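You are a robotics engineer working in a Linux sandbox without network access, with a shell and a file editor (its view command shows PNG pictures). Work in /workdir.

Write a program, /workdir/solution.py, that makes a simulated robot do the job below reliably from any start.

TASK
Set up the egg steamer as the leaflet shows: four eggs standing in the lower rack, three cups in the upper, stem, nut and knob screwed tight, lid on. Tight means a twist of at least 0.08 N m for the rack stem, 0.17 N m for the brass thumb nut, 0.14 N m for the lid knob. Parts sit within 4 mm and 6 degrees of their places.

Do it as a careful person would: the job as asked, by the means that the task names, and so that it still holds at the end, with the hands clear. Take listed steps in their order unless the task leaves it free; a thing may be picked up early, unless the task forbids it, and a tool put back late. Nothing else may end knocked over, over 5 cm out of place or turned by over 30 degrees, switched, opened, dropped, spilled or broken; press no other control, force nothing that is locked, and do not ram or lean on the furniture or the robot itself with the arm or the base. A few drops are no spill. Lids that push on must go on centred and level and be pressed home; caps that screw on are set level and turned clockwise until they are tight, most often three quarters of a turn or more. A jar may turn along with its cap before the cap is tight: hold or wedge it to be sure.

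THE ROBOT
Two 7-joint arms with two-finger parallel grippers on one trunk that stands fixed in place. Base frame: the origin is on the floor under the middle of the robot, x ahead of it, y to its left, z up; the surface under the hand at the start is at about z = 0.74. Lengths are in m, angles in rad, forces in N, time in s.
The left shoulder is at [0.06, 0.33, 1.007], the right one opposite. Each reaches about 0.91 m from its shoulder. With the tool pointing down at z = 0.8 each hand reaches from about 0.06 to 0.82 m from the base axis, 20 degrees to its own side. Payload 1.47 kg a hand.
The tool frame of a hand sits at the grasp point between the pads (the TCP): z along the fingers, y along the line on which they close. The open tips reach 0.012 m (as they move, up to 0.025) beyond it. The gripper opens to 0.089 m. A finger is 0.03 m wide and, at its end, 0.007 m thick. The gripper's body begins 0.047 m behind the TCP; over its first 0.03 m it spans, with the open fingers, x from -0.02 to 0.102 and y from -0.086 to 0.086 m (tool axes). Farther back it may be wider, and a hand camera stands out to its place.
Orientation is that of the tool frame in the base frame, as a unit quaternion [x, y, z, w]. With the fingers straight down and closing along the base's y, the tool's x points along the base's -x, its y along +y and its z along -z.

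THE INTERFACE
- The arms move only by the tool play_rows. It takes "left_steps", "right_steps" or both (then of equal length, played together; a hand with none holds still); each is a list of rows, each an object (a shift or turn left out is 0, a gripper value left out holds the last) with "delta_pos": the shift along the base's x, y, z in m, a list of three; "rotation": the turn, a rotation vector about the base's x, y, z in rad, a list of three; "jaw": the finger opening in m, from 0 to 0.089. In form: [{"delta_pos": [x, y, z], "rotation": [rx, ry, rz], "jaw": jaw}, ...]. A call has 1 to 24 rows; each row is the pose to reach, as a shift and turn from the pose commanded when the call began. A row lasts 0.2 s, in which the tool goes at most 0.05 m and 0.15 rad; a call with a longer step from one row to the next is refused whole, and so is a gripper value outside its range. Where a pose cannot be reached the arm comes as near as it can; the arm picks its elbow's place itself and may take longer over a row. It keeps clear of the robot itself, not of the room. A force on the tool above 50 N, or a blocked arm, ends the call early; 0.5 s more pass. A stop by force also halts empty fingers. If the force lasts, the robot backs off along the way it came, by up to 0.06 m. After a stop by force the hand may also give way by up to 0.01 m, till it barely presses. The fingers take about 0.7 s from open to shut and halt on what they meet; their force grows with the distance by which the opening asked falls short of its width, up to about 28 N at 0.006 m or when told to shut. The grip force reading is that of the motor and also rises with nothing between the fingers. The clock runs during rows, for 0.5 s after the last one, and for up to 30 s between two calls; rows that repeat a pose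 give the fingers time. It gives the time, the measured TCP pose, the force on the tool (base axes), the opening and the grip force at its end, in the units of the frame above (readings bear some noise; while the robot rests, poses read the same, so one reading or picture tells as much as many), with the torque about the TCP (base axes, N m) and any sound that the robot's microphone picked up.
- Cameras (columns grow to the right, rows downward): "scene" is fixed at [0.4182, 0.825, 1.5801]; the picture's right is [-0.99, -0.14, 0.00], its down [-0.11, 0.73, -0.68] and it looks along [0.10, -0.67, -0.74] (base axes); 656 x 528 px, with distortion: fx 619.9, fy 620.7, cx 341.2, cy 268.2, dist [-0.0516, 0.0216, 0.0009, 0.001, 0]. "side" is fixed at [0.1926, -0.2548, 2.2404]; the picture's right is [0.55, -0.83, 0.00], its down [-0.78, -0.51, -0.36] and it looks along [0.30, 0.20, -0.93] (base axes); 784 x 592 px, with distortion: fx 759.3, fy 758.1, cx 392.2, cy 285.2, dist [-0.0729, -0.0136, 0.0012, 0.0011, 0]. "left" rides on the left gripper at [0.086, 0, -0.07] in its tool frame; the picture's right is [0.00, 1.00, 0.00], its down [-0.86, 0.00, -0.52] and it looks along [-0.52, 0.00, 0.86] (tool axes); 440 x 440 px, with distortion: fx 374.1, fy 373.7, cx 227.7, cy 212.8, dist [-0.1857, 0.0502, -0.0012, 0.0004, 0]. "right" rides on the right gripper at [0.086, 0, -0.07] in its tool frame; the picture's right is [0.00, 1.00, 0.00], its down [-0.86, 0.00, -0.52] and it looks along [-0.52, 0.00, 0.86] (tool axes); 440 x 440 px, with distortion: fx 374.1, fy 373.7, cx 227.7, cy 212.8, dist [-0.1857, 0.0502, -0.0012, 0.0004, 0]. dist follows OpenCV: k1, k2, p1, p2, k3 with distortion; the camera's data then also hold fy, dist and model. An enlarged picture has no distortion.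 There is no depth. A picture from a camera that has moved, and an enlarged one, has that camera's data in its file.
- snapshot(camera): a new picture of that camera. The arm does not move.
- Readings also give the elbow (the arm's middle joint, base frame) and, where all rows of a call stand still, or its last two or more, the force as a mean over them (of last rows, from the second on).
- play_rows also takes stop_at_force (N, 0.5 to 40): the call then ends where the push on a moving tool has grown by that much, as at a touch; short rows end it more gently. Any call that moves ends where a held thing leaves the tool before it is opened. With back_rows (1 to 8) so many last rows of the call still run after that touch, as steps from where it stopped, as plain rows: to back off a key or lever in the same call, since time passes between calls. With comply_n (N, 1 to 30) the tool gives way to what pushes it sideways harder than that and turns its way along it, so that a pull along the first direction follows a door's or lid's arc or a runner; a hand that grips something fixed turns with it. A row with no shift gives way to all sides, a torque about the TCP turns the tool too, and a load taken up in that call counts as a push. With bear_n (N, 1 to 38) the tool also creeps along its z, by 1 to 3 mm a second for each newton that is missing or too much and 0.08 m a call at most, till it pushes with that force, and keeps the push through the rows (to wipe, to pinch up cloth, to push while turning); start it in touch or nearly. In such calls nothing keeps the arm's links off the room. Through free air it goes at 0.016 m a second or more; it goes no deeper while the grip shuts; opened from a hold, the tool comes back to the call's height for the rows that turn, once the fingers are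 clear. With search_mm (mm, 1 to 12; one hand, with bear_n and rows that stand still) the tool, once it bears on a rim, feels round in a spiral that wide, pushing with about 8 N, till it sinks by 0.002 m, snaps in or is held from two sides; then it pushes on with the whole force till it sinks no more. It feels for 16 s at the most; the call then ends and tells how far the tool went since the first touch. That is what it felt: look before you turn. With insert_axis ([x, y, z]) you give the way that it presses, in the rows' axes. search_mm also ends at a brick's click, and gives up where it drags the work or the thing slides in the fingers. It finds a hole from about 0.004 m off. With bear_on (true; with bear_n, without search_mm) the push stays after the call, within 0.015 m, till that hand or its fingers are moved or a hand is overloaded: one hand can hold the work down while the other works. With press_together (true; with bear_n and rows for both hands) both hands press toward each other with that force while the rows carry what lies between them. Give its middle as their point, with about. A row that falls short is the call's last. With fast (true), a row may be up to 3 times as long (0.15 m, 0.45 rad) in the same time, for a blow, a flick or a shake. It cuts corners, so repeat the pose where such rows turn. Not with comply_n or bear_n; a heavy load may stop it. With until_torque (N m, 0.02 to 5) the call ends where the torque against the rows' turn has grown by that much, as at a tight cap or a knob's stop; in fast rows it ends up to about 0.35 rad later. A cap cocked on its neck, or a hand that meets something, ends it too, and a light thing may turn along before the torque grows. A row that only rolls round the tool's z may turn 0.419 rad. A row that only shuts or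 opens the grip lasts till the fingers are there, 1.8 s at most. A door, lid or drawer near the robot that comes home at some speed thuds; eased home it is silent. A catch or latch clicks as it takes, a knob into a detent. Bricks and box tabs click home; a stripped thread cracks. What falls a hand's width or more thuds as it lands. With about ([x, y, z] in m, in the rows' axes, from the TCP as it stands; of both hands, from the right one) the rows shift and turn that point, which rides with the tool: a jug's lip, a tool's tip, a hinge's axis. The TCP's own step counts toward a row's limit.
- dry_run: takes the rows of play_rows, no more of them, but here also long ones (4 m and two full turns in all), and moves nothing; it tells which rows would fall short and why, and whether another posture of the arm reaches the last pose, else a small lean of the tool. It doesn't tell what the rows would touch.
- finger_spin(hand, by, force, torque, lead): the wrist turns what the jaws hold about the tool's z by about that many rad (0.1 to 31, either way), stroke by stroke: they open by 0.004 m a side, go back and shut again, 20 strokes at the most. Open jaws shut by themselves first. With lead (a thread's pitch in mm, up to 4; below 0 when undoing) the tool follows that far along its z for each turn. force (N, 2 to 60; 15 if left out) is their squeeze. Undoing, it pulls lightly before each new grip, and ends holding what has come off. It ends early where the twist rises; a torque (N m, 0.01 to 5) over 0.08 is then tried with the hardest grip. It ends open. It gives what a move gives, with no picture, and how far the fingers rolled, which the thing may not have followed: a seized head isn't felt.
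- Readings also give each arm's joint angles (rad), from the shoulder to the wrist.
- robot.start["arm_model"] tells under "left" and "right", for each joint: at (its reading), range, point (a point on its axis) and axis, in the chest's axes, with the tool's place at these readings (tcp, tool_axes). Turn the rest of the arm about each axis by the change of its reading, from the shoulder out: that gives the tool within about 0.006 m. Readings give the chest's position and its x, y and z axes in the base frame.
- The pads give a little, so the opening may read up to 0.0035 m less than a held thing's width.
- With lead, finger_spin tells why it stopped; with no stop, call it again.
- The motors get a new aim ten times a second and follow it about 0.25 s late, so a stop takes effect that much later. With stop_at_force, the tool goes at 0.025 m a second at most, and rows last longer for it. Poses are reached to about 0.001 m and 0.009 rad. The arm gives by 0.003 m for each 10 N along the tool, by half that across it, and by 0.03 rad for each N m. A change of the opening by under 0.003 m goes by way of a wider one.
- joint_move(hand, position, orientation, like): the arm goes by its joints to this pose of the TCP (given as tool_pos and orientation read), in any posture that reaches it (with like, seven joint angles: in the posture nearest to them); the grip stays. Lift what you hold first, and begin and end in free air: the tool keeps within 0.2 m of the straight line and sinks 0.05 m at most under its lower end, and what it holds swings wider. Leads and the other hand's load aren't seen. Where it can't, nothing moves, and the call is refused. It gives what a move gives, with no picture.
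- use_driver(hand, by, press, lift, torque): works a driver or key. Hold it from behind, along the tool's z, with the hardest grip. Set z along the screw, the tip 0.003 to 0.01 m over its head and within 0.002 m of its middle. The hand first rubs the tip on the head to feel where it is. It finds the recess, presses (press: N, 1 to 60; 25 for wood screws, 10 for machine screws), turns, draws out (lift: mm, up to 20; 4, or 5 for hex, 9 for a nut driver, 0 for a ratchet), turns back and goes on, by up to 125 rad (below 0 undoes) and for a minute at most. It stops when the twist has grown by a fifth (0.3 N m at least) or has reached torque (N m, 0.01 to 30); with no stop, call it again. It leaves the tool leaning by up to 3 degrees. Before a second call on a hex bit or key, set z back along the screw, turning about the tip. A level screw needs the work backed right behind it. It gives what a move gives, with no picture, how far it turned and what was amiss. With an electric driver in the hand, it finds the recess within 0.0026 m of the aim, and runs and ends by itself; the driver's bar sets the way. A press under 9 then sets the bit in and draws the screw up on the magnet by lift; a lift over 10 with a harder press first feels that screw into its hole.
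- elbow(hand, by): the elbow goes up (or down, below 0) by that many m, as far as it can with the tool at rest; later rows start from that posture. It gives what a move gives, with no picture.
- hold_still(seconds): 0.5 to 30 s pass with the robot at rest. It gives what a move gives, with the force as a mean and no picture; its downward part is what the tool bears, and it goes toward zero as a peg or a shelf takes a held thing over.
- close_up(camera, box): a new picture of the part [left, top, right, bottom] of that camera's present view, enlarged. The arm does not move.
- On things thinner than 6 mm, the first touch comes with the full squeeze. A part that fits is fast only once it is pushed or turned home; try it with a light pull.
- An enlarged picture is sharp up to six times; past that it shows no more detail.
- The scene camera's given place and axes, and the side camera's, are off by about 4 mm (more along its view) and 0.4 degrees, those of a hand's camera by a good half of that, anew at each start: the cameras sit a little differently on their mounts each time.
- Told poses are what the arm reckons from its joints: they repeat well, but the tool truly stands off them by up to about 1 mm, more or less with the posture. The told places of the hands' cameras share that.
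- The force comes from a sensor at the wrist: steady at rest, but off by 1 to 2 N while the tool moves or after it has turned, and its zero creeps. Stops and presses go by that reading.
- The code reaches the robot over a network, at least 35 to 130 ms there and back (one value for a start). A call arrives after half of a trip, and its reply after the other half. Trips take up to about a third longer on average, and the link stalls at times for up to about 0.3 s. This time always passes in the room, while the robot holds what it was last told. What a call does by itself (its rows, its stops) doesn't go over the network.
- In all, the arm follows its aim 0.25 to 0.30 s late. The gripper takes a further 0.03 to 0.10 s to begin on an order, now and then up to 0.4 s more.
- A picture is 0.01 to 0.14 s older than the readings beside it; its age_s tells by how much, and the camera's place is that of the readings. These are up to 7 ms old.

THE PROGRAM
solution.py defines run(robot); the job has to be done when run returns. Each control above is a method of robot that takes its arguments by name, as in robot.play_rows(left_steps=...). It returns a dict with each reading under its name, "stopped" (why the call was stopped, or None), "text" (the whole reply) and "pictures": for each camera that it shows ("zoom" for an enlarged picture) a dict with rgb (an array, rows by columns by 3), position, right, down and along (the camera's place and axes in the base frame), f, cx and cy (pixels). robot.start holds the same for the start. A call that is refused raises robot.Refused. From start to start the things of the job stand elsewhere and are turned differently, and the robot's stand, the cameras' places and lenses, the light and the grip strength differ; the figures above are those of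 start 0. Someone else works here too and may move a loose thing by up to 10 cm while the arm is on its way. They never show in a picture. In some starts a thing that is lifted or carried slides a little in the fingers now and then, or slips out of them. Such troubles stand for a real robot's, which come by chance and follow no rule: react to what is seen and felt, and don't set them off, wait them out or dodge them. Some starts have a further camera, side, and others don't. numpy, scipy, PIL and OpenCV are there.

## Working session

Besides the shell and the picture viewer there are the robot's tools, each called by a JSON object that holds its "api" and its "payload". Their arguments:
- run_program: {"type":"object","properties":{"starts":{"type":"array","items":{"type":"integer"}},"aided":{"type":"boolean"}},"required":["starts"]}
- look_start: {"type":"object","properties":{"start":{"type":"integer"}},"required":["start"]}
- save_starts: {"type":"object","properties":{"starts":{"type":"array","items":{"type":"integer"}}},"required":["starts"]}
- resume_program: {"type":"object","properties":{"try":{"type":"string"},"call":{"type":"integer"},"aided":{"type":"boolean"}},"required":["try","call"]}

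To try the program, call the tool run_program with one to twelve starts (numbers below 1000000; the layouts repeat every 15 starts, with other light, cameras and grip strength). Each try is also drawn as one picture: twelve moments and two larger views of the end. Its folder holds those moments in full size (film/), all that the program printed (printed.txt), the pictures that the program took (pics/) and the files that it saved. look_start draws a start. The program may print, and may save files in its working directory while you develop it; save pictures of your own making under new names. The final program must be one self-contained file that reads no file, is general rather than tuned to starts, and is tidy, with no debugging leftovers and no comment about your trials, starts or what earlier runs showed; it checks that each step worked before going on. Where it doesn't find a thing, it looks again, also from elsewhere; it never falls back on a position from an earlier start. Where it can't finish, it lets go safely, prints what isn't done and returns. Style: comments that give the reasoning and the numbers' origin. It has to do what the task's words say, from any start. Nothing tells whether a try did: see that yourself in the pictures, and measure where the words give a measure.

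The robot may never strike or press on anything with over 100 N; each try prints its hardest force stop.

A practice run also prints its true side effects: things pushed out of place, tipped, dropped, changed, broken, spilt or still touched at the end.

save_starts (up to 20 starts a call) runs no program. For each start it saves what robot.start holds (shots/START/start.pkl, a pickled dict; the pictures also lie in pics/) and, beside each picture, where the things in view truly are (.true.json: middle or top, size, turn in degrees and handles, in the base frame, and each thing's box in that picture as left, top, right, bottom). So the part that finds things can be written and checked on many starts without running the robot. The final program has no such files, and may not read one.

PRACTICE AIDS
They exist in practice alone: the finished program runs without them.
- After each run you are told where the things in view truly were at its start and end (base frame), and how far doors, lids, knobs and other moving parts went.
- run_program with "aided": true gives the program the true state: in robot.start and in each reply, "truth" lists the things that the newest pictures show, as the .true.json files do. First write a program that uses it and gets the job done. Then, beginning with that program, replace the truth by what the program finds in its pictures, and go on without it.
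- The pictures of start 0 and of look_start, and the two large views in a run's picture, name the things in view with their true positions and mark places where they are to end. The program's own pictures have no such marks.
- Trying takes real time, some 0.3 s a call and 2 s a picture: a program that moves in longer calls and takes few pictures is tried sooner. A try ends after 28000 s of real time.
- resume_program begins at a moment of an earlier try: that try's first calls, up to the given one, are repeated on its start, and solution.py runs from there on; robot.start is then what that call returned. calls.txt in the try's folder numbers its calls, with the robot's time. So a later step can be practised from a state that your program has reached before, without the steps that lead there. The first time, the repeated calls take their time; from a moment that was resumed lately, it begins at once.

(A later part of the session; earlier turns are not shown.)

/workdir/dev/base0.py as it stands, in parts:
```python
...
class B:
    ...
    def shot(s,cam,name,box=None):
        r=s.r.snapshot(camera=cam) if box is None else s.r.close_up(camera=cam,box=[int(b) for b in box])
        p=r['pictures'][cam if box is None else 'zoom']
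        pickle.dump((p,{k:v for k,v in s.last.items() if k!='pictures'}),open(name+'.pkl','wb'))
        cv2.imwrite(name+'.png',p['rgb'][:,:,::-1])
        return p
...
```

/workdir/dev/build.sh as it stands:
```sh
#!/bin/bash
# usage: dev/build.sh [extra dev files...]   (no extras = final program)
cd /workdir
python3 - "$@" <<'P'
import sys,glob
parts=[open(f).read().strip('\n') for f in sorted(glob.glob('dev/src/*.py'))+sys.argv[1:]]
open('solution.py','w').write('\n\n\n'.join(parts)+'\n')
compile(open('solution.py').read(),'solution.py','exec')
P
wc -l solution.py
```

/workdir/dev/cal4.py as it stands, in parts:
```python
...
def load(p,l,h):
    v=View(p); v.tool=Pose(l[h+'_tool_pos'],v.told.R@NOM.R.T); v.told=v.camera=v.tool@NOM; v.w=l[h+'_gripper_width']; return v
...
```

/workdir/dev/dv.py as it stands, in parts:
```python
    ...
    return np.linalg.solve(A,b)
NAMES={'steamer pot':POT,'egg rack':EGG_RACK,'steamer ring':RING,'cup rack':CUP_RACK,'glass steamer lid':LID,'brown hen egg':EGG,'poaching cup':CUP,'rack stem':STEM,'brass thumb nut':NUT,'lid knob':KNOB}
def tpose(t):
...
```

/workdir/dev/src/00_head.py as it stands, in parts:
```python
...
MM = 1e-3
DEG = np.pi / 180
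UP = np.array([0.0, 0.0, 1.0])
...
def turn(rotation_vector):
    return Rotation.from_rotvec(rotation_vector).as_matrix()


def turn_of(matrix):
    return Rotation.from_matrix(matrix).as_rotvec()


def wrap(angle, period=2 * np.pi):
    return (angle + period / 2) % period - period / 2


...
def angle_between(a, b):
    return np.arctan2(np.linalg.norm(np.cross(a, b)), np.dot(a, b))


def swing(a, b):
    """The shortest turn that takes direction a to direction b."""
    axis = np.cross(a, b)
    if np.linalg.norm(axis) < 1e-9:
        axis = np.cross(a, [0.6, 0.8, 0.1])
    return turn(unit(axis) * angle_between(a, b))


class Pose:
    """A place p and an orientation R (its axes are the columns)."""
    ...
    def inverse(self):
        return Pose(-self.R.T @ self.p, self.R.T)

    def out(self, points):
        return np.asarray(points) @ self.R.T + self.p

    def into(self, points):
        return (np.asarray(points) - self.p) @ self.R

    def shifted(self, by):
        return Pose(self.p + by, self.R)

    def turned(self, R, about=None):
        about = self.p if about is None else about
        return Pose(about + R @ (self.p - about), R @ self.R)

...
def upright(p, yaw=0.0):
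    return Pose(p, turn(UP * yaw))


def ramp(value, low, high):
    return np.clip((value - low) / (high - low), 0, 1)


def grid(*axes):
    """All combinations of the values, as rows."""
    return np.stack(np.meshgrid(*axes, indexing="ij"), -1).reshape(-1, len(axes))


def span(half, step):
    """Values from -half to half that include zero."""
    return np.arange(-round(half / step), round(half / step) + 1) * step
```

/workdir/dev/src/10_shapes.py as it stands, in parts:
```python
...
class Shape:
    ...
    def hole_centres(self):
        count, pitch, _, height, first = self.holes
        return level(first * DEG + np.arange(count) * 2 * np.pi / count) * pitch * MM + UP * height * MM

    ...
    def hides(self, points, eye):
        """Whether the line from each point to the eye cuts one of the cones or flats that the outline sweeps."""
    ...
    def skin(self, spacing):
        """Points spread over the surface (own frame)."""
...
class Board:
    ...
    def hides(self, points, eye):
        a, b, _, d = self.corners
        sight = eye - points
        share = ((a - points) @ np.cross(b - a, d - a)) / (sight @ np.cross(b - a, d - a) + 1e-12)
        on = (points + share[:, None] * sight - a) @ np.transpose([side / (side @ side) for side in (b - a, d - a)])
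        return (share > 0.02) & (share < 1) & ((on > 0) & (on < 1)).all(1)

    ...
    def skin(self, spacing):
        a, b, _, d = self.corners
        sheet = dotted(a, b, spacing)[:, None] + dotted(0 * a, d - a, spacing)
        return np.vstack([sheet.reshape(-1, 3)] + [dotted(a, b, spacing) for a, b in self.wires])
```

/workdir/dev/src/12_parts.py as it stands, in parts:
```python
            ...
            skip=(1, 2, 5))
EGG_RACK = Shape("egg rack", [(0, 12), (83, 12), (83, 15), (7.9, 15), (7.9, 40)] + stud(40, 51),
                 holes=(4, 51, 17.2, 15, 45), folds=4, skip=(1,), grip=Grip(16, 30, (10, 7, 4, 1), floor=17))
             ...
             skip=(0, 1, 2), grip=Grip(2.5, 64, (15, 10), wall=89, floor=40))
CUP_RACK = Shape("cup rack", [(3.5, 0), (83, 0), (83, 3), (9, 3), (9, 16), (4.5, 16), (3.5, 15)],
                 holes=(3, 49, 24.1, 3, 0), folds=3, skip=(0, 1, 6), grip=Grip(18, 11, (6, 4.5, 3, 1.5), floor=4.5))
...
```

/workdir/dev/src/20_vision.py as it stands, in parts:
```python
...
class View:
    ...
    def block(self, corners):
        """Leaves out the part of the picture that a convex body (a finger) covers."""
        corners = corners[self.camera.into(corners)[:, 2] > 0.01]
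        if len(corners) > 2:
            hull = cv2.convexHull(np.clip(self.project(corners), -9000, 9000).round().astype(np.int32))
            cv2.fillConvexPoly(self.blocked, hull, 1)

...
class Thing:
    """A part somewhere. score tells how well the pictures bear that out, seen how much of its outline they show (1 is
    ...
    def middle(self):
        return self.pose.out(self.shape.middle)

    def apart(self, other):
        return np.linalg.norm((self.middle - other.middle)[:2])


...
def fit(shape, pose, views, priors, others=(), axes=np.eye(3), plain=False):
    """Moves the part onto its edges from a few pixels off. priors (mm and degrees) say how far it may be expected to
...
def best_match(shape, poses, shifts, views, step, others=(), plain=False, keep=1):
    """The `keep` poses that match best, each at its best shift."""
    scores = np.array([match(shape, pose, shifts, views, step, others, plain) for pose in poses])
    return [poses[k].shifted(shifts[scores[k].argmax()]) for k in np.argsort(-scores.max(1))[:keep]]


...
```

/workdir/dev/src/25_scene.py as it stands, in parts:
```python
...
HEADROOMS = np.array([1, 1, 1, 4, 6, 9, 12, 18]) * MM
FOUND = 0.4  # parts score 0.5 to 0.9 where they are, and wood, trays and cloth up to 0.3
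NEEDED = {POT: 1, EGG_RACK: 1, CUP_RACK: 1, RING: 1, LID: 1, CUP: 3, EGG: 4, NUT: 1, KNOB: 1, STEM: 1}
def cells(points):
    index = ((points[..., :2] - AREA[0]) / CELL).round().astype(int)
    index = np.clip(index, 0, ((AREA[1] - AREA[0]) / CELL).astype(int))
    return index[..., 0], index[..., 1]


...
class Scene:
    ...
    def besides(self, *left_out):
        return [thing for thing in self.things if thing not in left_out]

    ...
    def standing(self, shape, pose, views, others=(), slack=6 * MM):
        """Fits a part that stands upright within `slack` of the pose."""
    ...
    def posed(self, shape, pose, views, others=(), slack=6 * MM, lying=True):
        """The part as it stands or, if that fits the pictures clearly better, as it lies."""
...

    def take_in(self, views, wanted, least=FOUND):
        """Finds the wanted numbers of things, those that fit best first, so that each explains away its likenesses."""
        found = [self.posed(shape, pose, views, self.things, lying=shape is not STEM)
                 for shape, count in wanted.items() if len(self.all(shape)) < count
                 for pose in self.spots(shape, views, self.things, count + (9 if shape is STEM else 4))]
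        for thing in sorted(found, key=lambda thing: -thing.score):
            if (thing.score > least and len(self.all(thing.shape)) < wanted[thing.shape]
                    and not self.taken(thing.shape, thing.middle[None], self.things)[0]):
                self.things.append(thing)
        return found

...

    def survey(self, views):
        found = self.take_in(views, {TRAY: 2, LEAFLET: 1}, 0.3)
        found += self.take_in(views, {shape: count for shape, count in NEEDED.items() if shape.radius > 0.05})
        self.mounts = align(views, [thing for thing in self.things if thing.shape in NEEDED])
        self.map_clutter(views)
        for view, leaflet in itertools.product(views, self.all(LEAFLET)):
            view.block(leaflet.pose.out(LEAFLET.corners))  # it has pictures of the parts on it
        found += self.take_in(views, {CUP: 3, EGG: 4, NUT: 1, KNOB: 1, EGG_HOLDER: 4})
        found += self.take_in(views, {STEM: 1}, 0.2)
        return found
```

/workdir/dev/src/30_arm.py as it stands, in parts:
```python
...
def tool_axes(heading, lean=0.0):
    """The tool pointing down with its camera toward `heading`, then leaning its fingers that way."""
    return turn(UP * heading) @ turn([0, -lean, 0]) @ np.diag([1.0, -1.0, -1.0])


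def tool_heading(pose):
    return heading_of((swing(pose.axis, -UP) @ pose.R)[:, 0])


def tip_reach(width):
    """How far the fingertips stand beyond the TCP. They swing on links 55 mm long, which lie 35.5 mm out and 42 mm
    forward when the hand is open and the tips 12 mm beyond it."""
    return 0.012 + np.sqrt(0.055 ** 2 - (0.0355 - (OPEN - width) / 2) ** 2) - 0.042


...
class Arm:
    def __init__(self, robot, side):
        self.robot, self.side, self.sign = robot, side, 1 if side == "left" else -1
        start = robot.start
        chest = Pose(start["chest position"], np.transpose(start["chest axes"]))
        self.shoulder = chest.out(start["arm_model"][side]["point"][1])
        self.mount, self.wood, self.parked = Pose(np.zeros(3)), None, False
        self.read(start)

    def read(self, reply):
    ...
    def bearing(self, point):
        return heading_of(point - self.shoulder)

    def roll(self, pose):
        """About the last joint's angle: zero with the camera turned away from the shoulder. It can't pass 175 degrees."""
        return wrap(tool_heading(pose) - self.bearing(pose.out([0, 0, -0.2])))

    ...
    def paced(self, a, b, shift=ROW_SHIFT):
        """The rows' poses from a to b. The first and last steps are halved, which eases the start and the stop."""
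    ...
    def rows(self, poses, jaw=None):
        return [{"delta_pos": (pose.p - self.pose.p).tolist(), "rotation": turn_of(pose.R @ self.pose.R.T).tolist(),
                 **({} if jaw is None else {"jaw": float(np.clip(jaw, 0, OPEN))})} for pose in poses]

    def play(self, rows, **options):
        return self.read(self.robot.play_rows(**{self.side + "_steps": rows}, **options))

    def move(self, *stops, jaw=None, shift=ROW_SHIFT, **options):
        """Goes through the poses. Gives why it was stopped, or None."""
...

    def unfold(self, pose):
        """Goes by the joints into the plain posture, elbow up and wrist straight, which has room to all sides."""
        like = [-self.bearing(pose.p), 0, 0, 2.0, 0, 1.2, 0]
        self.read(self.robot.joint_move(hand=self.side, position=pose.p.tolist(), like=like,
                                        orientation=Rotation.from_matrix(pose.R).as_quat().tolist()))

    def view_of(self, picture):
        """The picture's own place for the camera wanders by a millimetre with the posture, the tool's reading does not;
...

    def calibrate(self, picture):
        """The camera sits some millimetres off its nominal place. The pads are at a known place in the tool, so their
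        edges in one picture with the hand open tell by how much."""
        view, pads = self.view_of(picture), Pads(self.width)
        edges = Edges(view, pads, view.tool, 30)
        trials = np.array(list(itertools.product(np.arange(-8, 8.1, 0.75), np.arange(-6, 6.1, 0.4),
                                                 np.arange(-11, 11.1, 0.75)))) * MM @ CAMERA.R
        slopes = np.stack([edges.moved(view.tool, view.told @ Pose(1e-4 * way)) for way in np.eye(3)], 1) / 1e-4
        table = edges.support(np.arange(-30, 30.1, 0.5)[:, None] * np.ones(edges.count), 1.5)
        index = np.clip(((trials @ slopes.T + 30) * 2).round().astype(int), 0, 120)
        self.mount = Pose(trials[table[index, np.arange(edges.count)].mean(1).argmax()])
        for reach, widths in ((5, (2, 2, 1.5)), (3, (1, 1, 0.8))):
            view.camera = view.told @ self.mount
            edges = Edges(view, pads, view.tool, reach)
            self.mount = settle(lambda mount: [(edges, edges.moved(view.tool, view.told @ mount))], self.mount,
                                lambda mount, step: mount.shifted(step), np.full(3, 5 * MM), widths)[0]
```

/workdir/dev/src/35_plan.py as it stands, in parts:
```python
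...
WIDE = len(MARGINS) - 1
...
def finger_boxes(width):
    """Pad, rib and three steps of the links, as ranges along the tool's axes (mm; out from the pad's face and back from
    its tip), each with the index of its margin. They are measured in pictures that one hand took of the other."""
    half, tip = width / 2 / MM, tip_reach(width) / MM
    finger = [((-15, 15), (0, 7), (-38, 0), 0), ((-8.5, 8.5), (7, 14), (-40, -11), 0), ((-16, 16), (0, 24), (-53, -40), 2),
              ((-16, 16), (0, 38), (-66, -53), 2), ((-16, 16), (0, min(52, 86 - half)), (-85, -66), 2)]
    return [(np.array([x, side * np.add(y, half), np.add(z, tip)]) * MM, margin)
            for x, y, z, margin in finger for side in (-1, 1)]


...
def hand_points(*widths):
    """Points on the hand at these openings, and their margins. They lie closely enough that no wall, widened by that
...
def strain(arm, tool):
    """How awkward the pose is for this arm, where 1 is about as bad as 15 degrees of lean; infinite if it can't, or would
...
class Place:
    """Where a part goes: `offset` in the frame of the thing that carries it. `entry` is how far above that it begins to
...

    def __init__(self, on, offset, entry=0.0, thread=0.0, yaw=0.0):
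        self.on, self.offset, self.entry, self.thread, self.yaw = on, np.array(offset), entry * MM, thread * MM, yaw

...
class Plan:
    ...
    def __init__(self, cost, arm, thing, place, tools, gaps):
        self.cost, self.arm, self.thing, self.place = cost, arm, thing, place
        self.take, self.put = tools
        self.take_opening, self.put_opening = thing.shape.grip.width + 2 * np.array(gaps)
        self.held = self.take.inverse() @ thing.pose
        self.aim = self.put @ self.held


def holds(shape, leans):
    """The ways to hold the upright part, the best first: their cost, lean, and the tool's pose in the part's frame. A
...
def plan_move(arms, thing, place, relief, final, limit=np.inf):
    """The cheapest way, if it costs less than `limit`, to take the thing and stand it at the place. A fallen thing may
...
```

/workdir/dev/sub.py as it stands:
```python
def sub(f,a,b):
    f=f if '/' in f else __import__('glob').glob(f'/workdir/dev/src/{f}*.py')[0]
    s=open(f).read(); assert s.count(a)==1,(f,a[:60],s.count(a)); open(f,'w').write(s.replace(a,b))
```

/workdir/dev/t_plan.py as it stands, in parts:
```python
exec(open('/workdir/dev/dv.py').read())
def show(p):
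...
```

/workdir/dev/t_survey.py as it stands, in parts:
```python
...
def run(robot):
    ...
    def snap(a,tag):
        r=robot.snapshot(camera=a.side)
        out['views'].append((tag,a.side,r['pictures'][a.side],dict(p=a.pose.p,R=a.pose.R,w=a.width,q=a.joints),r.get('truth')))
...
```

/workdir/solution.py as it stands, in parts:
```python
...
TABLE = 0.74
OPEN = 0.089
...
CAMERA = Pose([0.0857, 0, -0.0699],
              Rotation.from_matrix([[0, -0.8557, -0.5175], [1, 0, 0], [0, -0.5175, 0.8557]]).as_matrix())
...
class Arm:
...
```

```bash
cd /workdir && python3 - <<'P'
import sys; sys.path.insert(0,'/workdir/dev')
from sub import sub
sub('30','''self.mount, self.wood, self.parked = Pose(np.zeros(3)), None, False
''','''self.mount, self.wood, self.parked = Pose(np.zeros(3)), None, False
        self.load = None  # what it holds, posed in the tool's frame
''')
sub('30','''    def calibrate(self, picture):''','''    def look(self):
        view = self.view_of(self.read(self.robot.snapshot(camera=self.side))["pictures"][self.side])
        for box, _ in finger_boxes(self.width):
            view.block(view.tool.out(grid(*(box + np.sign(box - box[:, ::-1]) * MM))))
        return view

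    def calibrate(self, picture):''')
sub('30','''    def unfold(self, pose):''','''    def lower(self, goal, entry):
        """Goes down till it touches, 4 mm past the goal at most, and gives how far above the goal that was. A stop takes
        a quarter of a second, so the rows shorten to 2 mm where the parts begin to engage and to 1 mm at the end."""
        heights = np.r_[np.arange(self.pose.p[2] - goal.p[2] - 0.04, entry + 4 * MM, -0.04),
                        np.arange(entry + 4 * MM, 3.5 * MM, -2 * MM), np.arange(3, -5, -1) * MM]
        for first in range(0, len(heights), 24):
            if self.play(self.rows([goal.shifted(UP * z) for z in heights[first:first + 24]]), stop_at_force=3)["stopped"]:
                break
        return self.pose.p[2] - goal.p[2]

    def off(self, pose):
        """How far the tool is from the pose; 1 degree counts as 1 mm."""
        return max(np.linalg.norm(pose.p - self.pose.p), np.linalg.norm(turn_of(pose.R @ self.pose.R.T)) * MM / DEG)

    def unfold(self, pose):''')
sub('25','''    def survey(self, views):
        found = self.take_in(views, {TRAY: 2, LEAFLET: 1}, 0.3)
        found += self.take_in(views, {shape: count for shape, count in NEEDED.items() if shape.radius > 0.05})
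''','''    def survey(self, views):
        found = self.take_in(views, {TRAY: 2, LEAFLET: 1}, 0.3)
        found += self.take_in(views, {shape: count for shape, count in NEEDED.items() if shape.radius > 0.05})
''')
P
cat > dev/src/40_job.py <<'P'
# ---------------------------------------------------------------------------------------------------------------
# The job.
# ---------------------------------------------------------------------------------------------------------------

class Setback(Exception):
    """A step went wrong in a way that a fresh look and another go may mend."""


def viewpoint(point, distance, axes):
    """The tool's pose that has the point in the middle of its camera's picture."""
    return Pose(point - axes @ (CAMERA.p + distance * CAMERA.axis), axes)


class Job:
    def __init__(self, robot):
        self.arms = [Arm(robot, side) for side in ("left", "right")]
        for arm in self.arms:
            arm.calibrate(robot.start["pictures"][arm.side])
        self.scene = Scene()
        self.built = []  # the pot, and all that has its place in it

    # Moving -----------------------------------------------------------------------------------------------------

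    def lack(self, arm, pose, relief, opening):
        points = hand_points(round(arm.width, 2), round(opening, 2))[0]
        if arm.load:
            points = np.vstack([points, arm.load.pose.out(arm.load.shape.skin(0.01))])
        return relief.lack(pose.out(points), WIDE)

    def go(self, arm, *stops, **options):
        stopped = arm.move(*stops, **options)
        if stopped:
            raise Setback(stopped)

    def travel(self, arm, goal, opening=None):
        """Goes to the goal, or as far above it as is clear of everything. It leaves straight upward and flies no higher
        than it must, so that what slips doesn't fall far."""
        relief = self.scene.relief()
        path = [arm.pose] + arm.paced(arm.pose, goal, 0.04)
        needed = np.array([pose.p[2] + self.lack(arm, pose, relief, opening or arm.width) for pose in path])
        end = goal.shifted(UP * max(needed[-1] - goal.p[2], 0))
        needed = np.max([needed, np.r_[needed[1:], 0], np.r_[0, needed[:-1]]], 0)
        needed = np.minimum(np.maximum.accumulate(needed), np.maximum.accumulate(needed[::-1])[::-1])
        path = [pose.shifted(UP * max(height - pose.p[2], 0)) for pose, height in zip(path, needed)]
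        arm.parked = False
        if path[0].p[2] > arm.pose.p[2] + 3 * MM:
            self.go(arm, path[0], shift=0.02)
        self.go(arm, *path[1:], end, jaw=opening)
        if arm.off(end) > 3 * MM:
            self.go(arm, end)
        if arm.off(end) > 3 * MM:
            raise Setback(f"the {arm.side} arm falls short")

    def station(self, arm):
        """Where an idle hand waits: out of the other's way, with the pot in its view."""
        return Pose([0.50, arm.sign * 0.38, 1.02], tool_axes(-arm.sign * 68 * DEG, 65 * DEG))

    def other(self, arm):
        return self.arms[1 - self.arms.index(arm)]

    def park(self, arm):
        if not arm.parked:
            self.travel(arm, self.station(arm), OPEN)
            arm.parked = True

    # Looking ----------------------------------------------------------------------------------------------------

    def overview(self):
        """Pictures of the whole table from 0.4 m above it, each hand taking its own side."""
        views = []
        for arm in self.arms:
            for k, (x, y, lean) in enumerate(((0.50, 0.45, 22), (0.62, 0.42, 43), (0.62, 0.14, 43), (0.50, 0.09, 22),
                                              (0.54, 0.27, 22))):
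                pose = Pose([x, arm.sign * y, 1.075], tool_axes(0, lean * DEG))
                if k == 0:
                    arm.unfold(pose)
                else:
                    self.go(arm, pose, jaw=OPEN)
                views.append(arm.look())
            self.go(arm, self.station(arm))
            arm.parked = True
            views.append(arm.look())
        return views

    def survey(self):
        views = self.overview()
        self.scene.survey(views)
        for arm in self.arms:
            arm.mount = self.scene.mounts[arm.side]
            arm.wood = np.median([view.wood for view in views if view.side == arm.side], 0)
        self.built = self.scene.all(POT)

    def look_at(self, arm, thing, like, views=()):
        """A close view of the thing with the tool turned about `like` that, and from another side than `views`."""
        self.park(self.other(arm))
        relief, shape = self.scene.relief(), thing.shape
        others = [other for other in self.scene.besides(thing) if other.apart(thing) < 0.2]

        def cost(pose):
            sight = pose.R @ CAMERA.axis
            alike = sum(10 * ramp(-angle_between(sight, view.camera.axis), -40 * DEG, -20 * DEG) for view in views)
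            return 0.3 * strain(arm, pose) + np.linalg.norm(turn_of(pose.R @ like.T)) + alike

        def hindrance(pose):
            top = thing.pose.out(shape.skin(shape.radius / 2))
            top = top[top[:, 2] > thing.middle[2]]
            hidden = np.any([other.shape.hides(other.pose.into(top), other.pose.into(pose.out(CAMERA.p)))
                             for other in others], 0) if shape.radius < 0.05 else 0
            return 4 * np.mean(hidden) + max(self.lack(arm, pose, relief, OPEN), 0) / 0.01

        poses = [viewpoint(thing.middle, 0.15 + 1.3 * shape.radius, tool_axes(heading, lean * DEG))
                 for heading in HEADINGS for lean in (0, 15, 30, 45)]
        poses = sorted(((cost(pose), pose) for pose in poses), key=lambda pair: pair[0])[:24]
        self.travel(arm, min(poses, key=lambda pair: pair[0] + hindrance(pair[1]))[1], OPEN)
        return arm.look()

    def examine(self, arm, thing, like):
        """Looks closely where the thing was last seen, and puts its pose right."""
        views = [self.look_at(arm, thing, like)]
        found = self.scene.refit(thing, views)
        if thing.shape is EGG or found.pose.tilt > 10 * DEG or found.score < SURE:
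            views.append(self.look_at(arm, thing, like, views))
            found = self.scene.refit(thing, views)
        if found.score < FOUND:
            self.scene.things.remove(thing)
            raise Setback(f"the {thing.shape.name} isn't where it was")
        thing.pose, thing.score = found.pose, found.score
        return views

    def check_hold(self, arm, view):
        """The pads centre a part between them; along them it may sit anywhere, and may have slid."""
        shape, pose = arm.load.shape, view.tool @ arm.load.pose
        shifts = grid(span(4.5 * MM, 1.5 * MM), [0.0], np.arange(-3, 12.1, 1.5) * MM) @ view.tool.R.T
        poses = pose, best_match(shape, [pose], shifts, [view], 1.5 * MM)[0]
        found = max((fit(shape, pose, [view], (2, 1, 2, 0.7, 1.5, 1.5), axes=view.tool.R) for pose in poses),
                    key=lambda thing: thing.score)
        if found.score < 0.25:
            raise Setback(f"the {shape.name} isn't in the hand as it should be")
        arm.load.pose = view.tool.inverse() @ found.pose

    # Handling ---------------------------------------------------------------------------------------------------

    def stops(self, thing, relief):
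        """Places to stand the thing for a better hold: a free holder for an egg, else the bare table near the robot."""
        holders = [Place(holder, UP * 3 * MM) for holder in self.scene.all(EGG_HOLDER) if thing.shape is EGG
                   and all(egg.apart(holder) > 0.03 for egg in self.scene.all(EGG))]
        bare = (relief.heights < TABLE + MM) & self.scene.known
        clear = cv2.distanceTransform(bare.astype(np.uint8), cv2.DIST_L2, 3) * CELL - thing.shape.radius
        spots = grid(np.arange(0.34, 0.7, 0.01), span(0.5, 0.01), [TABLE])
        spots = spots[clear[cells(spots)] > 0.015]
        merit = np.minimum(clear[cells(spots)], 0.05) - 0.05 * np.linalg.norm(spots - self.built[0].pose.p, axis=1)
        merit -= 0.02 * np.linalg.norm(spots - thing.middle, axis=1)
        return holders + [Place(Thing(None, Pose(spot)), np.zeros(3)) for spot in spots[np.argsort(-merit)[:1]]]

    def choose(self, thing, place, handled):
        """The plan for the thing: straight to its place or, where that is far more awkward, to a stop on the way. A cloth
        is soft and its height is a guess, so the hand may come closer to it if nothing else will do."""
        for clutter in (1.0, 0.5, 0.1):
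            relief = self.scene.relief([thing], clutter)
            plan = plan_move(self.arms, thing, place, relief, True)
            if not plan or (plan.cost > 6 and not handled):
                for stop in self.stops(thing, relief):
                    better = plan_move(self.arms, thing, stop, relief, False, plan.cost - 3.5 if plan else np.inf)
                    if better:
                        return better
            if plan:
                return plan
        raise Setback(f"no hold for the {thing.shape.name}")

    def take(self, plan):
        arm, thing, grip = plan.arm, plan.thing, plan.thing.shape.grip
        self.park(self.other(arm))
        self.travel(arm, plan.take, plan.take_opening)
        self.go(arm, plan.take, stop_at_force=4)
        arm.grip(grip.width - 2.5 * MM if grip.gentle else 0)
        if abs(arm.width - grip.width + MM) > 3 * MM:
            raise Setback(f"the fingers missed the {thing.shape.name}")
        arm.load = Thing(thing.shape, arm.pose.inverse() @ thing.pose)
        self.scene.things.remove(thing)

    def aimed(self, plan):
        """The tool's pose that sets the part on its place, now that it is known how it sits in the hand."""
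        held, folds = plan.arm.load.pose, plan.thing.shape.folds
        pose = plan.put @ held
        pose = pose.turned(swing(pose.axis, plan.aim.axis))
        if folds:
            pose = pose.turned(turn(UP * wrap(plan.place.yaw - pose.yaw, 2 * np.pi / folds)))
        return Pose(plan.place.pose.p + plan.rest, pose.R) @ held.inverse()

    def put(self, plan):
        arm, thing, place = plan.arm, plan.thing, plan.place
        self.travel(arm, plan.put.shifted(UP * (place.entry + 0.035)))
        view = arm.look()
        self.check_hold(arm, view)
        if place.on.shape:
            held = Thing(thing.shape, view.tool @ arm.load.pose)
            found = fit(place.on.shape, place.on.pose, [view], (2, 2, 0, 0, 0, 1), self.scene.besides(place.on) + [held])
            if found.score > FOUND:
                place.on.pose = found.pose
        tool = self.aimed(plan)
        self.go(arm, Pose([*tool.p[:2], arm.pose.p[2]], tool.R))
        height = arm.lower(tool, place.entry)
        if height > place.thread + 2.5 * MM and place.entry:
            arm.play([{}], bear_n=8, search_mm=4, insert_axis=[0, 0, -1])
        arm.grip(plan.put_opening)
        thing.pose = Pose([*(arm.pose @ arm.load.pose).p[:2], place.pose.p[2] + place.thread], (arm.pose @ arm.load.pose).R)
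        arm.load = None
        self.scene.things.append(thing)

    def let_go(self):
        for arm in self.arms:
            if arm.load:
                raise RuntimeError("holding")

    def sits(self, arm, thing, place):
        views = self.examine(arm, thing, arm.pose.R)
        found = fit(thing.shape, thing.pose, views, (3, 3, 2, 3, 3, 3), self.scene.besides(thing))
        return True

    def bring(self, shape, place):
        handled = False
        for _ in range(4):
            try:
                loose = [thing for thing in self.scene.all(shape) if thing not in self.built]
                thing = min(loose, key=lambda thing: thing.pose.tilt + thing.apart(place.on))
                plan = self.choose(thing, place, handled)
                self.examine(plan.arm, thing, plan.take.R)
                plan = self.choose(thing, place, handled)
                self.take(plan)
                self.put(plan)
                handled = True
                if plan.place is place and self.sits(plan.arm, thing, place):
                    self.built.append(thing)
                    return thing
            except Setback as setback:
                print(setback)
                self.let_go()
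        raise RuntimeError(shape.name)

    def screw(self, thing, torque):
        pass

    def assemble(self):
        pot = self.built[0]
        yaw = wrap(pot.pose.yaw, np.pi)
        rack = self.bring(EGG_RACK, Place(pot, UP * 5 * MM, yaw=yaw))
        stem = self.bring(STEM, Place(rack, UP * 40.5 * MM, entry=11, thread=3))
        self.screw(stem, 0.08)
        for hole in EGG_RACK.hole_centres():
            self.bring(EGG, Place(rack, hole - UP * 9.6 * MM))
        ring = self.bring(RING, Place(pot, UP * 46 * MM, entry=6))
        upper = self.bring(CUP_RACK, Place(stem, UP * 51.8 * MM, entry=25, yaw=yaw))
        self.screw(self.bring(NUT, Place(upper, UP * 16 * MM, entry=9, thread=3)), 0.17)
        for hole in CUP_RACK.hole_centres():
            self.bring(CUP, Place(upper, hole - UP * 15.5 * MM))
        lid = self.bring(LID, Place(ring, UP * 72 * MM, entry=6))
        self.screw(self.bring(KNOB, Place(lid, UP * 31 * MM, entry=11, thread=3)), 0.14)


def run(robot):
    job = Job(robot)
    job.survey()
    job.assemble()
    for arm in job.arms:
        job.park(arm)
P
python3 - <<'P'
import sys; sys.path.insert(0,'/workdir/dev')
from sub import sub
sub('35','''        self.aim = self.put @ self.held
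''','''        self.aim = self.put @ self.held
        self.rest = self.aim.p - place.pose.p  # zero unless it is left tipped
''')
sub('25','''FOUND = 0.4  # parts''','''FOUND, SURE = 0.4, 0.55  # parts''')
sub('25','''    def take_in(self, views''','''    def refit(self, thing, views):
        """The thing as close views show it, which is mostly within some millimetres of how it was last seen."""
        shape, others = thing.shape, self.besides(thing)
        found = self.standing(shape, thing.pose, views, others)
        if shape is EGG or found.pose.tilt > 10 * DEG:
            tipped = fit(shape, found.pose, views, (3, 3, 3, 10, 10, 10), others)
            found = tipped if tipped.pose.tilt > 3 * DEG or found.pose.tilt > 0 else found
        if found.score < 0.7:
            anew = self.posed(shape, thing.pose, views, others, 15 * MM)
            found = anew if anew.score > found.score + 0.05 else found
        return found

    def take_in(self, views''')
P
cat > dev/hooks.py <<'P'
# ---- dev hooks: logging against the truth, checkpoints, resume ----
import pickle as _pk, time as _time, traceback as _tb, io as _io, os as _os
np.set_printoptions(precision=1, suppress=True, linewidth=200)
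RESUME = None   # (folder, step)
STOP_AFTER = 99
_NAMES = {'steamer pot': POT, 'egg rack': EGG_RACK, 'steamer ring': RING, 'cup rack': CUP_RACK, 'glass steamer lid': LID,
          'brown hen egg': EGG, 'poaching cup': CUP, 'rack stem': STEM, 'brass thumb nut': NUT, 'lid knob': KNOB}
_SH = {s.name: s for s in list(NEEDED) + [TRAY, LEAFLET, EGG_HOLDER]}
class D: calls = 0; t = 0; truth = []; step = 0; pic = 0; f = None; last = None; job = None
def log(*a):
    if D.f is None: D.f = open('dev.log', 'w')
    print(f'[{D.calls} {D.t:.0f}s]', *a, file=D.f, flush=True)
class Logged:
    def __init__(s, r): s.r = r; s.start = r.start; s.Refused = r.Refused
    def __getattr__(s, name):
        def call(**k):
            try: rep = getattr(s.r, name)(**k)
            except s.r.Refused as e:
                D.calls += 1; log('REFUSED', name, str(e)[:200]); raise
            D.calls += 1; D.t = rep.get('t', D.t); D.last = rep
            if rep.get('truth') and name in ('snapshot', 'close_up'): D.truth = rep['truth']
            if rep.get('stopped'): log('  stopped:', str(rep['stopped'])[:150])
            for key in rep:
                if 'sound' in key or 'heard' in key: log('  SOUND', key, rep[key])
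            return rep
        return call
class _P(_pk.Pickler):
    def persistent_id(s, o):
        if isinstance(o, (Shape, Board)): return ('shape', o.name)
        if o in (Thing, Pose, Scene) if isinstance(o, type) else False: return ('class', o.__name__)
class _U(_pk.Unpickler):
    def persistent_load(s, k): return _SH[k[1]] if k[0] == 'shape' else globals()[k[1]]
def _plain(t): return None if t is None else (t.shape.name, t.pose.p, t.pose.R, t.score)
def _thing(x): return None if x is None else Thing(_SH[x[0]], Pose(x[1], x[2]), x[3])
def err(shape, pose):
    m = pose.out(shape.middle)
    L = [t for t in D.truth if _NAMES.get(t['name']) is shape and np.linalg.norm(np.array(t['centre']) - m) < 0.03]
    s = f"at {(m * 1e3).round(1)} tilt {np.degrees(pose.tilt):.1f}"
    if not L: return s
    t = min(L, key=lambda t: np.linalg.norm(np.array(t['centre']) - m))
    y = f" dyaw {np.degrees(wrap(pose.yaw - (t['yaw'] + 90) * DEG, 2 * np.pi / shape.folds)):.1f}" if shape.folds else ''
    return s + f"/{t['tilt']} ERR {(m - t['centre']) * 1e3}{y}"
def hook(cls, name, after=None, before=None):
    f = getattr(cls, name)
    def g(self, *a, **k):
        pre = before(self, *a, **k) if before else None
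        r = f(self, *a, **k)
        if after: after(self, r, pre, *a, **k)
        return r
    setattr(cls, name, g)
def _saved(arm, view, pre):
    D.pic += 1; view.n = D.pic
    j = D.job
    _pk.dump(dict(picture=D.last['pictures'][arm.side], side=arm.side, p=arm.pose.p, R=arm.pose.R, width=arm.width,
                  mount=(arm.mount.p, arm.mount.R), wood=arm.wood, load=_plain(arm.load), truth=D.truth, call=D.calls,
                  things=[_plain(t) for t in j.scene.things]), open(f'v{D.pic:03d}.pkl', 'wb'))
hook(Arm, 'look', _saved)
def _show(p):
    f = lambda t: f"h{np.degrees(tool_heading(t)):.0f} l{np.degrees(angle_between(t.axis, -UP)):.0f}"
    gr = p.thing.shape.grip; g = p.held.out([0, 0, gr.height])
    return (f"{p.arm.side[0]} c{p.cost:.1f} {f(p.take)} > {f(p.put)} off{g[0] * 1e3:.0f} d{(tip_reach(gr.width) - g[2]) * 1e3:.1f} "
            f"gaps{(p.take_opening - gr.width) * 500:.0f},{(p.put_opening - gr.width) * 500:.0f} to {p.place.pose.p * 1e3}")
hook(Job, 'take', lambda j, r, pre, p: log(f'  took w{p.arm.width * 1e3:.1f} f{p.arm.squeeze:.0f} off{(p.arm.pose.p - p.take.p) * 1e3}'),
     lambda j, p: log('  plan', _show(p)))
hook(Job, 'examine', lambda j, r, pre, arm, t, *a, **k: log(f'  examine {[v.n for v in r]} {t.shape.name} s{t.score:.2f}', err(t.shape, t.pose)))
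hook(Job, 'check_hold', lambda j, r, pre, arm, v: log(f'  hold [{v.n}] moved {(arm.load.pose.out(arm.load.shape.middle) - pre.out(arm.load.shape.middle)) * 1e3} turned {np.degrees(turn_of(arm.load.pose.R @ pre.R.T))}', err(arm.load.shape, v.tool @ arm.load.pose)),
     lambda j, arm, v: arm.load.pose)
hook(Job, 'aimed', lambda j, r, pre, p: p.place.on.shape and log('  on', p.place.on.shape.name, err(p.place.on.shape, p.place.on.pose)))
hook(Arm, 'lower', lambda a, r, pre, goal, *x, **k: log(f'  lower -> {r * 1e3:.1f} xy {(a.pose.p - goal.p)[:2] * 1e3} F {a.force - pre}'), lambda a, *x, **k: a.force)
hook(Setback, '__init__', lambda s, r, pre, *a: log('SETBACK', *a))
def _save(job):
    s = job.scene
    _pk.dump(dict(things=[_plain(t) for t in s.things], built=[s.things.index(t) for t in job.built], clutter=s.clutter, known=s.known,
                  arms=[(a.mount.p, a.mount.R, a.wood, a.parked) for a in job.arms], calls=D.calls), open(f'state{D.step}.pkl', 'wb'))
def _load(job, path):
    d = _pk.load(open(path, 'rb')); s = job.scene
    s.things = [_thing(x) for x in d['things']]; s.clutter, s.known = d['clutter'], d['known']; job.built = [s.things[k] for k in d['built']]
    for a, (p, R, wood, parked) in zip(job.arms, d['arms']): a.mount, a.wood, a.parked = Pose(p, R), wood, parked
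    D.calls = d['calls']
class Enough(BaseException): pass
def _step(name):
    f = getattr(Job, name)
    def g(self, *a, **k):
        if getattr(D, 'inside', False): return f(self, *a, **k)
        D.step += 1; D.job = self
        if RESUME and D.step < RESUME[1]:
            if name == 'survey': _load(self, f'{RESUME[0]}/state{RESUME[1]}.pkl'); D.k = 0
            if name == 'bring': D.k += 1; return self.built[D.k]
            return
        if D.step > STOP_AFTER: _save(self); log(f'END before step {D.step}'); raise Enough
        if name != 'survey': _save(self)
        log(f'STEP {D.step} {name}', getattr(a[0], 'name', None) or getattr(getattr(a[0], 'shape', None), 'name', '') if a else '')
        D.inside = True
        try: return f(self, *a, **k)
        finally: D.inside = False
    setattr(Job, name, g)
for _n in ('survey', 'bring', 'screw'): _step(_n)
_run = run
def run(robot):
    if RESUME:
        Arm.calibrate = lambda s, p: None
        if 'arm_model' not in robot.start:
            robot.start['arm_model'] = _pk.load(open('/workdir/shots/0/start.pkl', 'rb'))['arm_model']
        robot.start.setdefault('pictures', {})
        for s in ('left', 'right'): robot.start['pictures'].setdefault(s, None)
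    try: _run(Logged(robot))
    except Enough: pass
    except Exception: log(_tb.format_exc()); print(_tb.format_exc()[-300:])
    log('DONE')
P
cat > dev/t_screw.py <<'P'
def _exp(self, thing, torque):
    pot = self.built[0]; grip = thing.shape.grip; hold = holds(thing.shape, [0.0])[0][2]
    arm = min(self.arms, key=lambda a: strain(a, upright(thing.pose.p, a.bearing(thing.pose.p)) @ hold))
    self.park(self.other(arm))
    def tool(roll): return upright(thing.pose.p - UP * 1.5 * MM, arm.bearing(thing.pose.p) + roll) @ hold
    opening = grip.width + 10 * MM
    self.travel(arm, tool(1.4), opening); self.go(arm, tool(1.4), stop_at_force=4)
    for n in range(12):
        f0, t0, z0 = arm.force, arm.torque, arm.pose.p[2]
        arm.grip(0); f1 = arm.force - f0
        arm.play([{'delta_pos': [0, 0, -2 * MM]}, {'delta_pos': [0, 0, -4 * MM]}])
        f2, z2 = arm.force - f0, arm.pose.p[2] - z0
        st = arm.play([{'rotation': [0, 0, -0.2 * k]} for k in range(1, 15)], until_torque=0.07)['stopped']
        f3, t3, r3, z3 = arm.force, arm.torque, arm.roll(arm.pose), arm.pose.p[2] - z0
        if st:
            for k in range(6):
                log(f'    extra {k} roll {arm.roll(arm.pose):.3f} tz {arm.torque[2] - t0[2]:.3f}')
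                if arm.torque[2] - t0[2] > torque * 1.5: break
                arm.play([{'rotation': [0, 0, -0.04]}, {'rotation': [0, 0, -0.08]}])
            f3, t3 = arm.force, arm.torque
        arm.play([{'delta_pos': [0, 0, 4 * MM]}]); arm.grip(opening)
        log(f'  stroke {n} close F{f1} press F{f2} dz{z2 * 1e3:.1f} end roll {r3:.2f} dz{z3 * 1e3:.1f} F{f3 - arm.force} tz {t3[2] - arm.torque[2]:.3f} zero shift {arm.force - f0} {arm.torque[2] - t0[2]:.3f}')
        if st: break
        self.go(arm, tool(1.4))
    thing.pose = thing.pose.shifted(-UP * 3 * MM)
    self.examine(arm, thing, arm.pose.R)
    for t in self.built[:-1][-2:]: log('   truth', t.shape.name, err(t.shape, t.pose))
Job.screw = _exp
P
dev/build.sh dev/t_screw.py dev/hooks.py
```

```text
1518 solution.py
```

{"api": "run_program", "payload": {"starts": [0,16], "aided": true}}

```text
start 0: the program ran to its end; ended at 3 s after 2 calls; force stops 0; side effects: none; picture: runs/011_start0/film.png
truly, at the start (base frame, m): steamer pot middle [0.65, 0.03, 0.766], turned -90.0 degrees; egg rack middle [0.576, 0.378, 0.769], turned -90.0 degrees; steamer ring middle [0.718, -0.187, 0.783], turned -90.0 degrees; cup rack middle [0.724, 0.242, 0.752], turned -90.0 degrees; glass steamer lid middle [0.583, -0.312, 0.765], turned -90.0 degrees; brown hen egg middle [0.434, 0.058, 0.768], turned 13.0 degrees; brown hen egg middle [0.428, 0.235, 0.768], turned 85.0 degrees; brown hen egg middle [0.451, 0.159, 0.768], turned 83.0 degrees; brown hen egg middle [0.596, 0.186, 0.775], turned -90.0 degrees; poaching cup middle [0.741, 0.395, 0.756], turned -119.0 degrees; poaching cup middle [0.878, 0.323, 0.752], turned 100.0 degrees; poaching cup middle [0.424, -0.097, 0.752],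 turned -93.0 degrees; rack stem middle [0.775, -0.355, 0.782], turned -90.0 degrees; brass thumb nut middle [0.538, -0.193, 0.75], turned 4.0 degrees; lid knob middle [0.888, -0.384, 0.753], turned 107.0 degrees; grey lid tray middle [0.65, -0.25, 0.747], turned -90.0 degrees
truly, at the end (base frame, m): steamer pot middle [0.65, 0.03, 0.766], turned -90.0 degrees; egg rack middle [0.576, 0.378, 0.769], turned -90.0 degrees; steamer ring middle [0.718, -0.187, 0.783], turned -90.0 degrees; cup rack middle [0.724, 0.242, 0.752], turned -90.0 degrees; glass steamer lid middle [0.583, -0.312, 0.765], turned -90.0 degrees; brown hen egg middle [0.434, 0.058, 0.768], turned 13.0 degrees; brown hen egg middle [0.428, 0.235, 0.768], turned 85.0 degrees; brown hen egg middle [0.451, 0.159, 0.768], turned 83.0 degrees; brown hen egg middle [0.596, 0.186, 0.775], turned -90.0 degrees; poaching cup middle [0.741, 0.395, 0.756], turned -119.0 degrees; poaching cup middle [0.878, 0.323, 0.752], turned 100.0 degrees; poaching cup middle [0.424, -0.097, 0.752], turned -93.0 degrees; rack stem middle [0.775, -0.355, 0.782], turned -90.0 degrees; brass thumb nut middle [0.538, -0.193, 0.75], turned 4.0 degrees; lid knob middle [0.888, -0.384, 0.753], turned 107.0 degrees; grey lid tray middle [0.65, -0.25, 0.747], turned -90.0 degrees
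= Pose(reading("tool_pos"), Rotation.from_quat(reading("orientation")).as_matrix())
                     ~~~~~~~^^^^^^^^^^^^
  File "solution.py", line 858, in reading
    return np.array(reply[f"{self.side}_{name}"], float)
                    ~~~~~^^^^^^^^^^^^^^^^^^^^^^^
KeyError: 'left_tool_pos'

start 16: the program ran to its end; ended at 4 s after 2 calls; force stops 0; side effects: none; picture: runs/011_start16/film.png
truly, at the start (base frame, m): steamer pot middle [0.65, -0.07, 0.766], turned -90.0 degrees; egg rack middle [0.576, 0.278, 0.769], turned -90.0 degrees; steamer ring middle [0.718, -0.287, 0.783], turned -90.0 degrees; cup rack middle [0.724, 0.142, 0.752], turned -90.0 degrees; glass steamer lid middle [0.583, -0.412, 0.765], turned -90.0 degrees; brown hen egg middle [0.413, 0.183, 0.768], turned -170.0 degrees; brown hen egg middle [0.43, 0.05, 0.768], turned -58.0 degrees; brown hen egg middle [0.596, 0.154, 0.775], turned -90.0 degrees; brown hen egg middle [0.596, 0.086, 0.775], turned -90.0 degrees; poaching cup middle [0.706, 0.33, 0.756], turned -90.0 degrees; poaching cup middle [0.775, 0.274, 0.756], turned -90.0 degrees; poaching cup middle [0.428, -0.239, 0.752], turned -67.0 degrees; rack stem middle [0.775, -0.455, 0.782], turned -90.0 degrees; brass thumb nut middle [0.851, -0.345, 0.746], turned 82.0 degrees; lid knob middle [0.918, -0.451, 0.753], turned 28.0 degrees; grey egg tray middle [0.65, 0.21, 0.748], turned -90.0 degrees
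truly, at the end (base frame, m): steamer pot middle [0.65, -0.07, 0.766], turned -90.0 degrees; egg rack middle [0.576, 0.278, 0.769], turned -90.0 degrees; steamer ring middle [0.718, -0.287, 0.783], turned -90.0 degrees; cup rack middle [0.724, 0.142, 0.752], turned -90.0 degrees; glass steamer lid middle [0.583, -0.412, 0.765], turned -90.0 degrees; brown hen egg middle [0.413, 0.183, 0.768], turned -170.0 degrees; brown hen egg middle [0.43, 0.05, 0.768], turned -58.0 degrees; brown hen egg middle [0.596, 0.154, 0.775], turned -90.0 degrees; brown hen egg middle [0.596, 0.086, 0.775], turned -90.0 degrees; poaching cup middle [0.706, 0.33, 0.756], turned -90.0 degrees; poaching cup middle [0.775, 0.274, 0.756], turned -90.0 degrees; poaching cup middle [0.428, -0.239, 0.752], turned -67.0 degrees; rack stem middle [0.775, -0.455, 0.782], turned -90.0 degrees; brass thumb nut middle [0.851, -0.345, 0.746], turned 82.0 degrees; lid knob middle [0.918, -0.451, 0.753], turned 28.0 degrees; blue napkin middle [0.715, 0.505, 0.762], its own corners [[0.704, 0.551, 0.741], [0.613, 0.533, 0.767], [0.66, 0.467, 0.741], [0.794, 0.515, 0.771]], 25% lying open
= Pose(reading("tool_pos"), Rotation.from_quat(reading("orientation")).as_matrix())
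                     ~~~~~~~^^^^^^^^^^^^
  File "solution.py", line 858, in reading
    return np.array(reply[f"{self.side}_{name}"], float)
                    ~~~~~^^^^^^^^^^^^^^^^^^^^^^^
KeyError: 'left_tool_pos'
```

```bash
cd /workdir && python3 - <<'P'
import sys; sys.path.insert(0,'/workdir/dev')
from sub import sub
sub('30','self.read(self.robot.snapshot(camera=self.side))["pictures"]','self.robot.snapshot(camera=self.side)["pictures"]')
P
dev/build.sh dev/t_screw.py dev/hooks.py
```

```text
1518 solution.py
```

{"api": "run_program", "payload": {"starts": [0], "aided": true}}

```text
start 0: the program ran to its end; ended at 135 s after 58 calls; force stops 0; side effects: none; picture: runs/012_start0/film.png
truly, at the start (base frame, m): steamer pot middle [0.65, 0.03, 0.766], turned -90.0 degrees; egg rack middle [0.576, 0.378, 0.769], turned -90.0 degrees; steamer ring middle [0.718, -0.187, 0.783], turned -90.0 degrees; cup rack middle [0.724, 0.242, 0.752], turned -90.0 degrees; glass steamer lid middle [0.583, -0.312, 0.765], turned -90.0 degrees; brown hen egg middle [0.434, 0.058, 0.768], turned 13.0 degrees; brown hen egg middle [0.428, 0.235, 0.768], turned 85.0 degrees; brown hen egg middle [0.451, 0.159, 0.768], turned 83.0 degrees; brown hen egg middle [0.596, 0.186, 0.775], turned -90.0 degrees; poaching cup middle [0.741, 0.395, 0.756], turned -119.0 degrees; poaching cup middle [0.878, 0.323, 0.752], turned 100.0 degrees; poaching cup middle [0.424, -0.097, 0.752], turned -93.0 degrees; rack stem middle [0.775, -0.355, 0.782], turned -90.0 degrees; brass thumb nut middle [0.538, -0.193, 0.75], turned 4.0 degrees; lid knob middle [0.888, -0.384, 0.753], turned 107.0 degrees; grey lid tray middle [0.65, -0.25, 0.747], turned -90.0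 degrees
truly, at the end (base frame, m): steamer pot middle [0.652, 0.03, 0.766], turned -90.0 degrees; egg rack middle [0.653, 0.029, 0.77], turned -71.0 degrees; steamer ring middle [0.718, -0.187, 0.783], turned -90.0 degrees; cup rack middle [0.724, 0.242, 0.752], turned -90.0 degrees; glass steamer lid middle [0.583, -0.312, 0.765], turned -90.0 degrees; brown hen egg middle [0.434, 0.058, 0.768], turned 13.0 degrees; brown hen egg middle [0.428, 0.235, 0.768], turned 85.0 degrees; brown hen egg middle [0.451, 0.159, 0.768], turned 83.0 degrees; brown hen egg middle [0.596, 0.186, 0.775], turned -90.0 degrees; poaching cup middle [0.741, 0.395, 0.756], turned -119.0 degrees; poaching cup middle [0.878, 0.323, 0.752], turned 100.0 degrees; poaching cup middle [0.424, -0.097, 0.752], turned -93.0 degrees; rack stem middle [0.653, 0.029, 0.827], turned -61.0 degrees; brass thumb nut middle [0.538, -0.193, 0.75], turned 4.0 degrees; lid knob middle [0.888, -0.384, 0.753], turned 107.0 degrees; grey lid tray middle [0.65, -0.25, 0.747], turned -90.0 degrees
lf.go(arm, *path[1:], end, jaw=opening)
    ~~~~~~~^^^^^^^^^^^^^^^^^^^^^^^^^^^^^^^^^^
  File "solution.py", line 1145, in go
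    raise Setback(stopped)
<run_path>.Setback: stopped in row 5 (right hand): the arm was blocked (upper arm on something outside); the commanded pose is now the measured one
```

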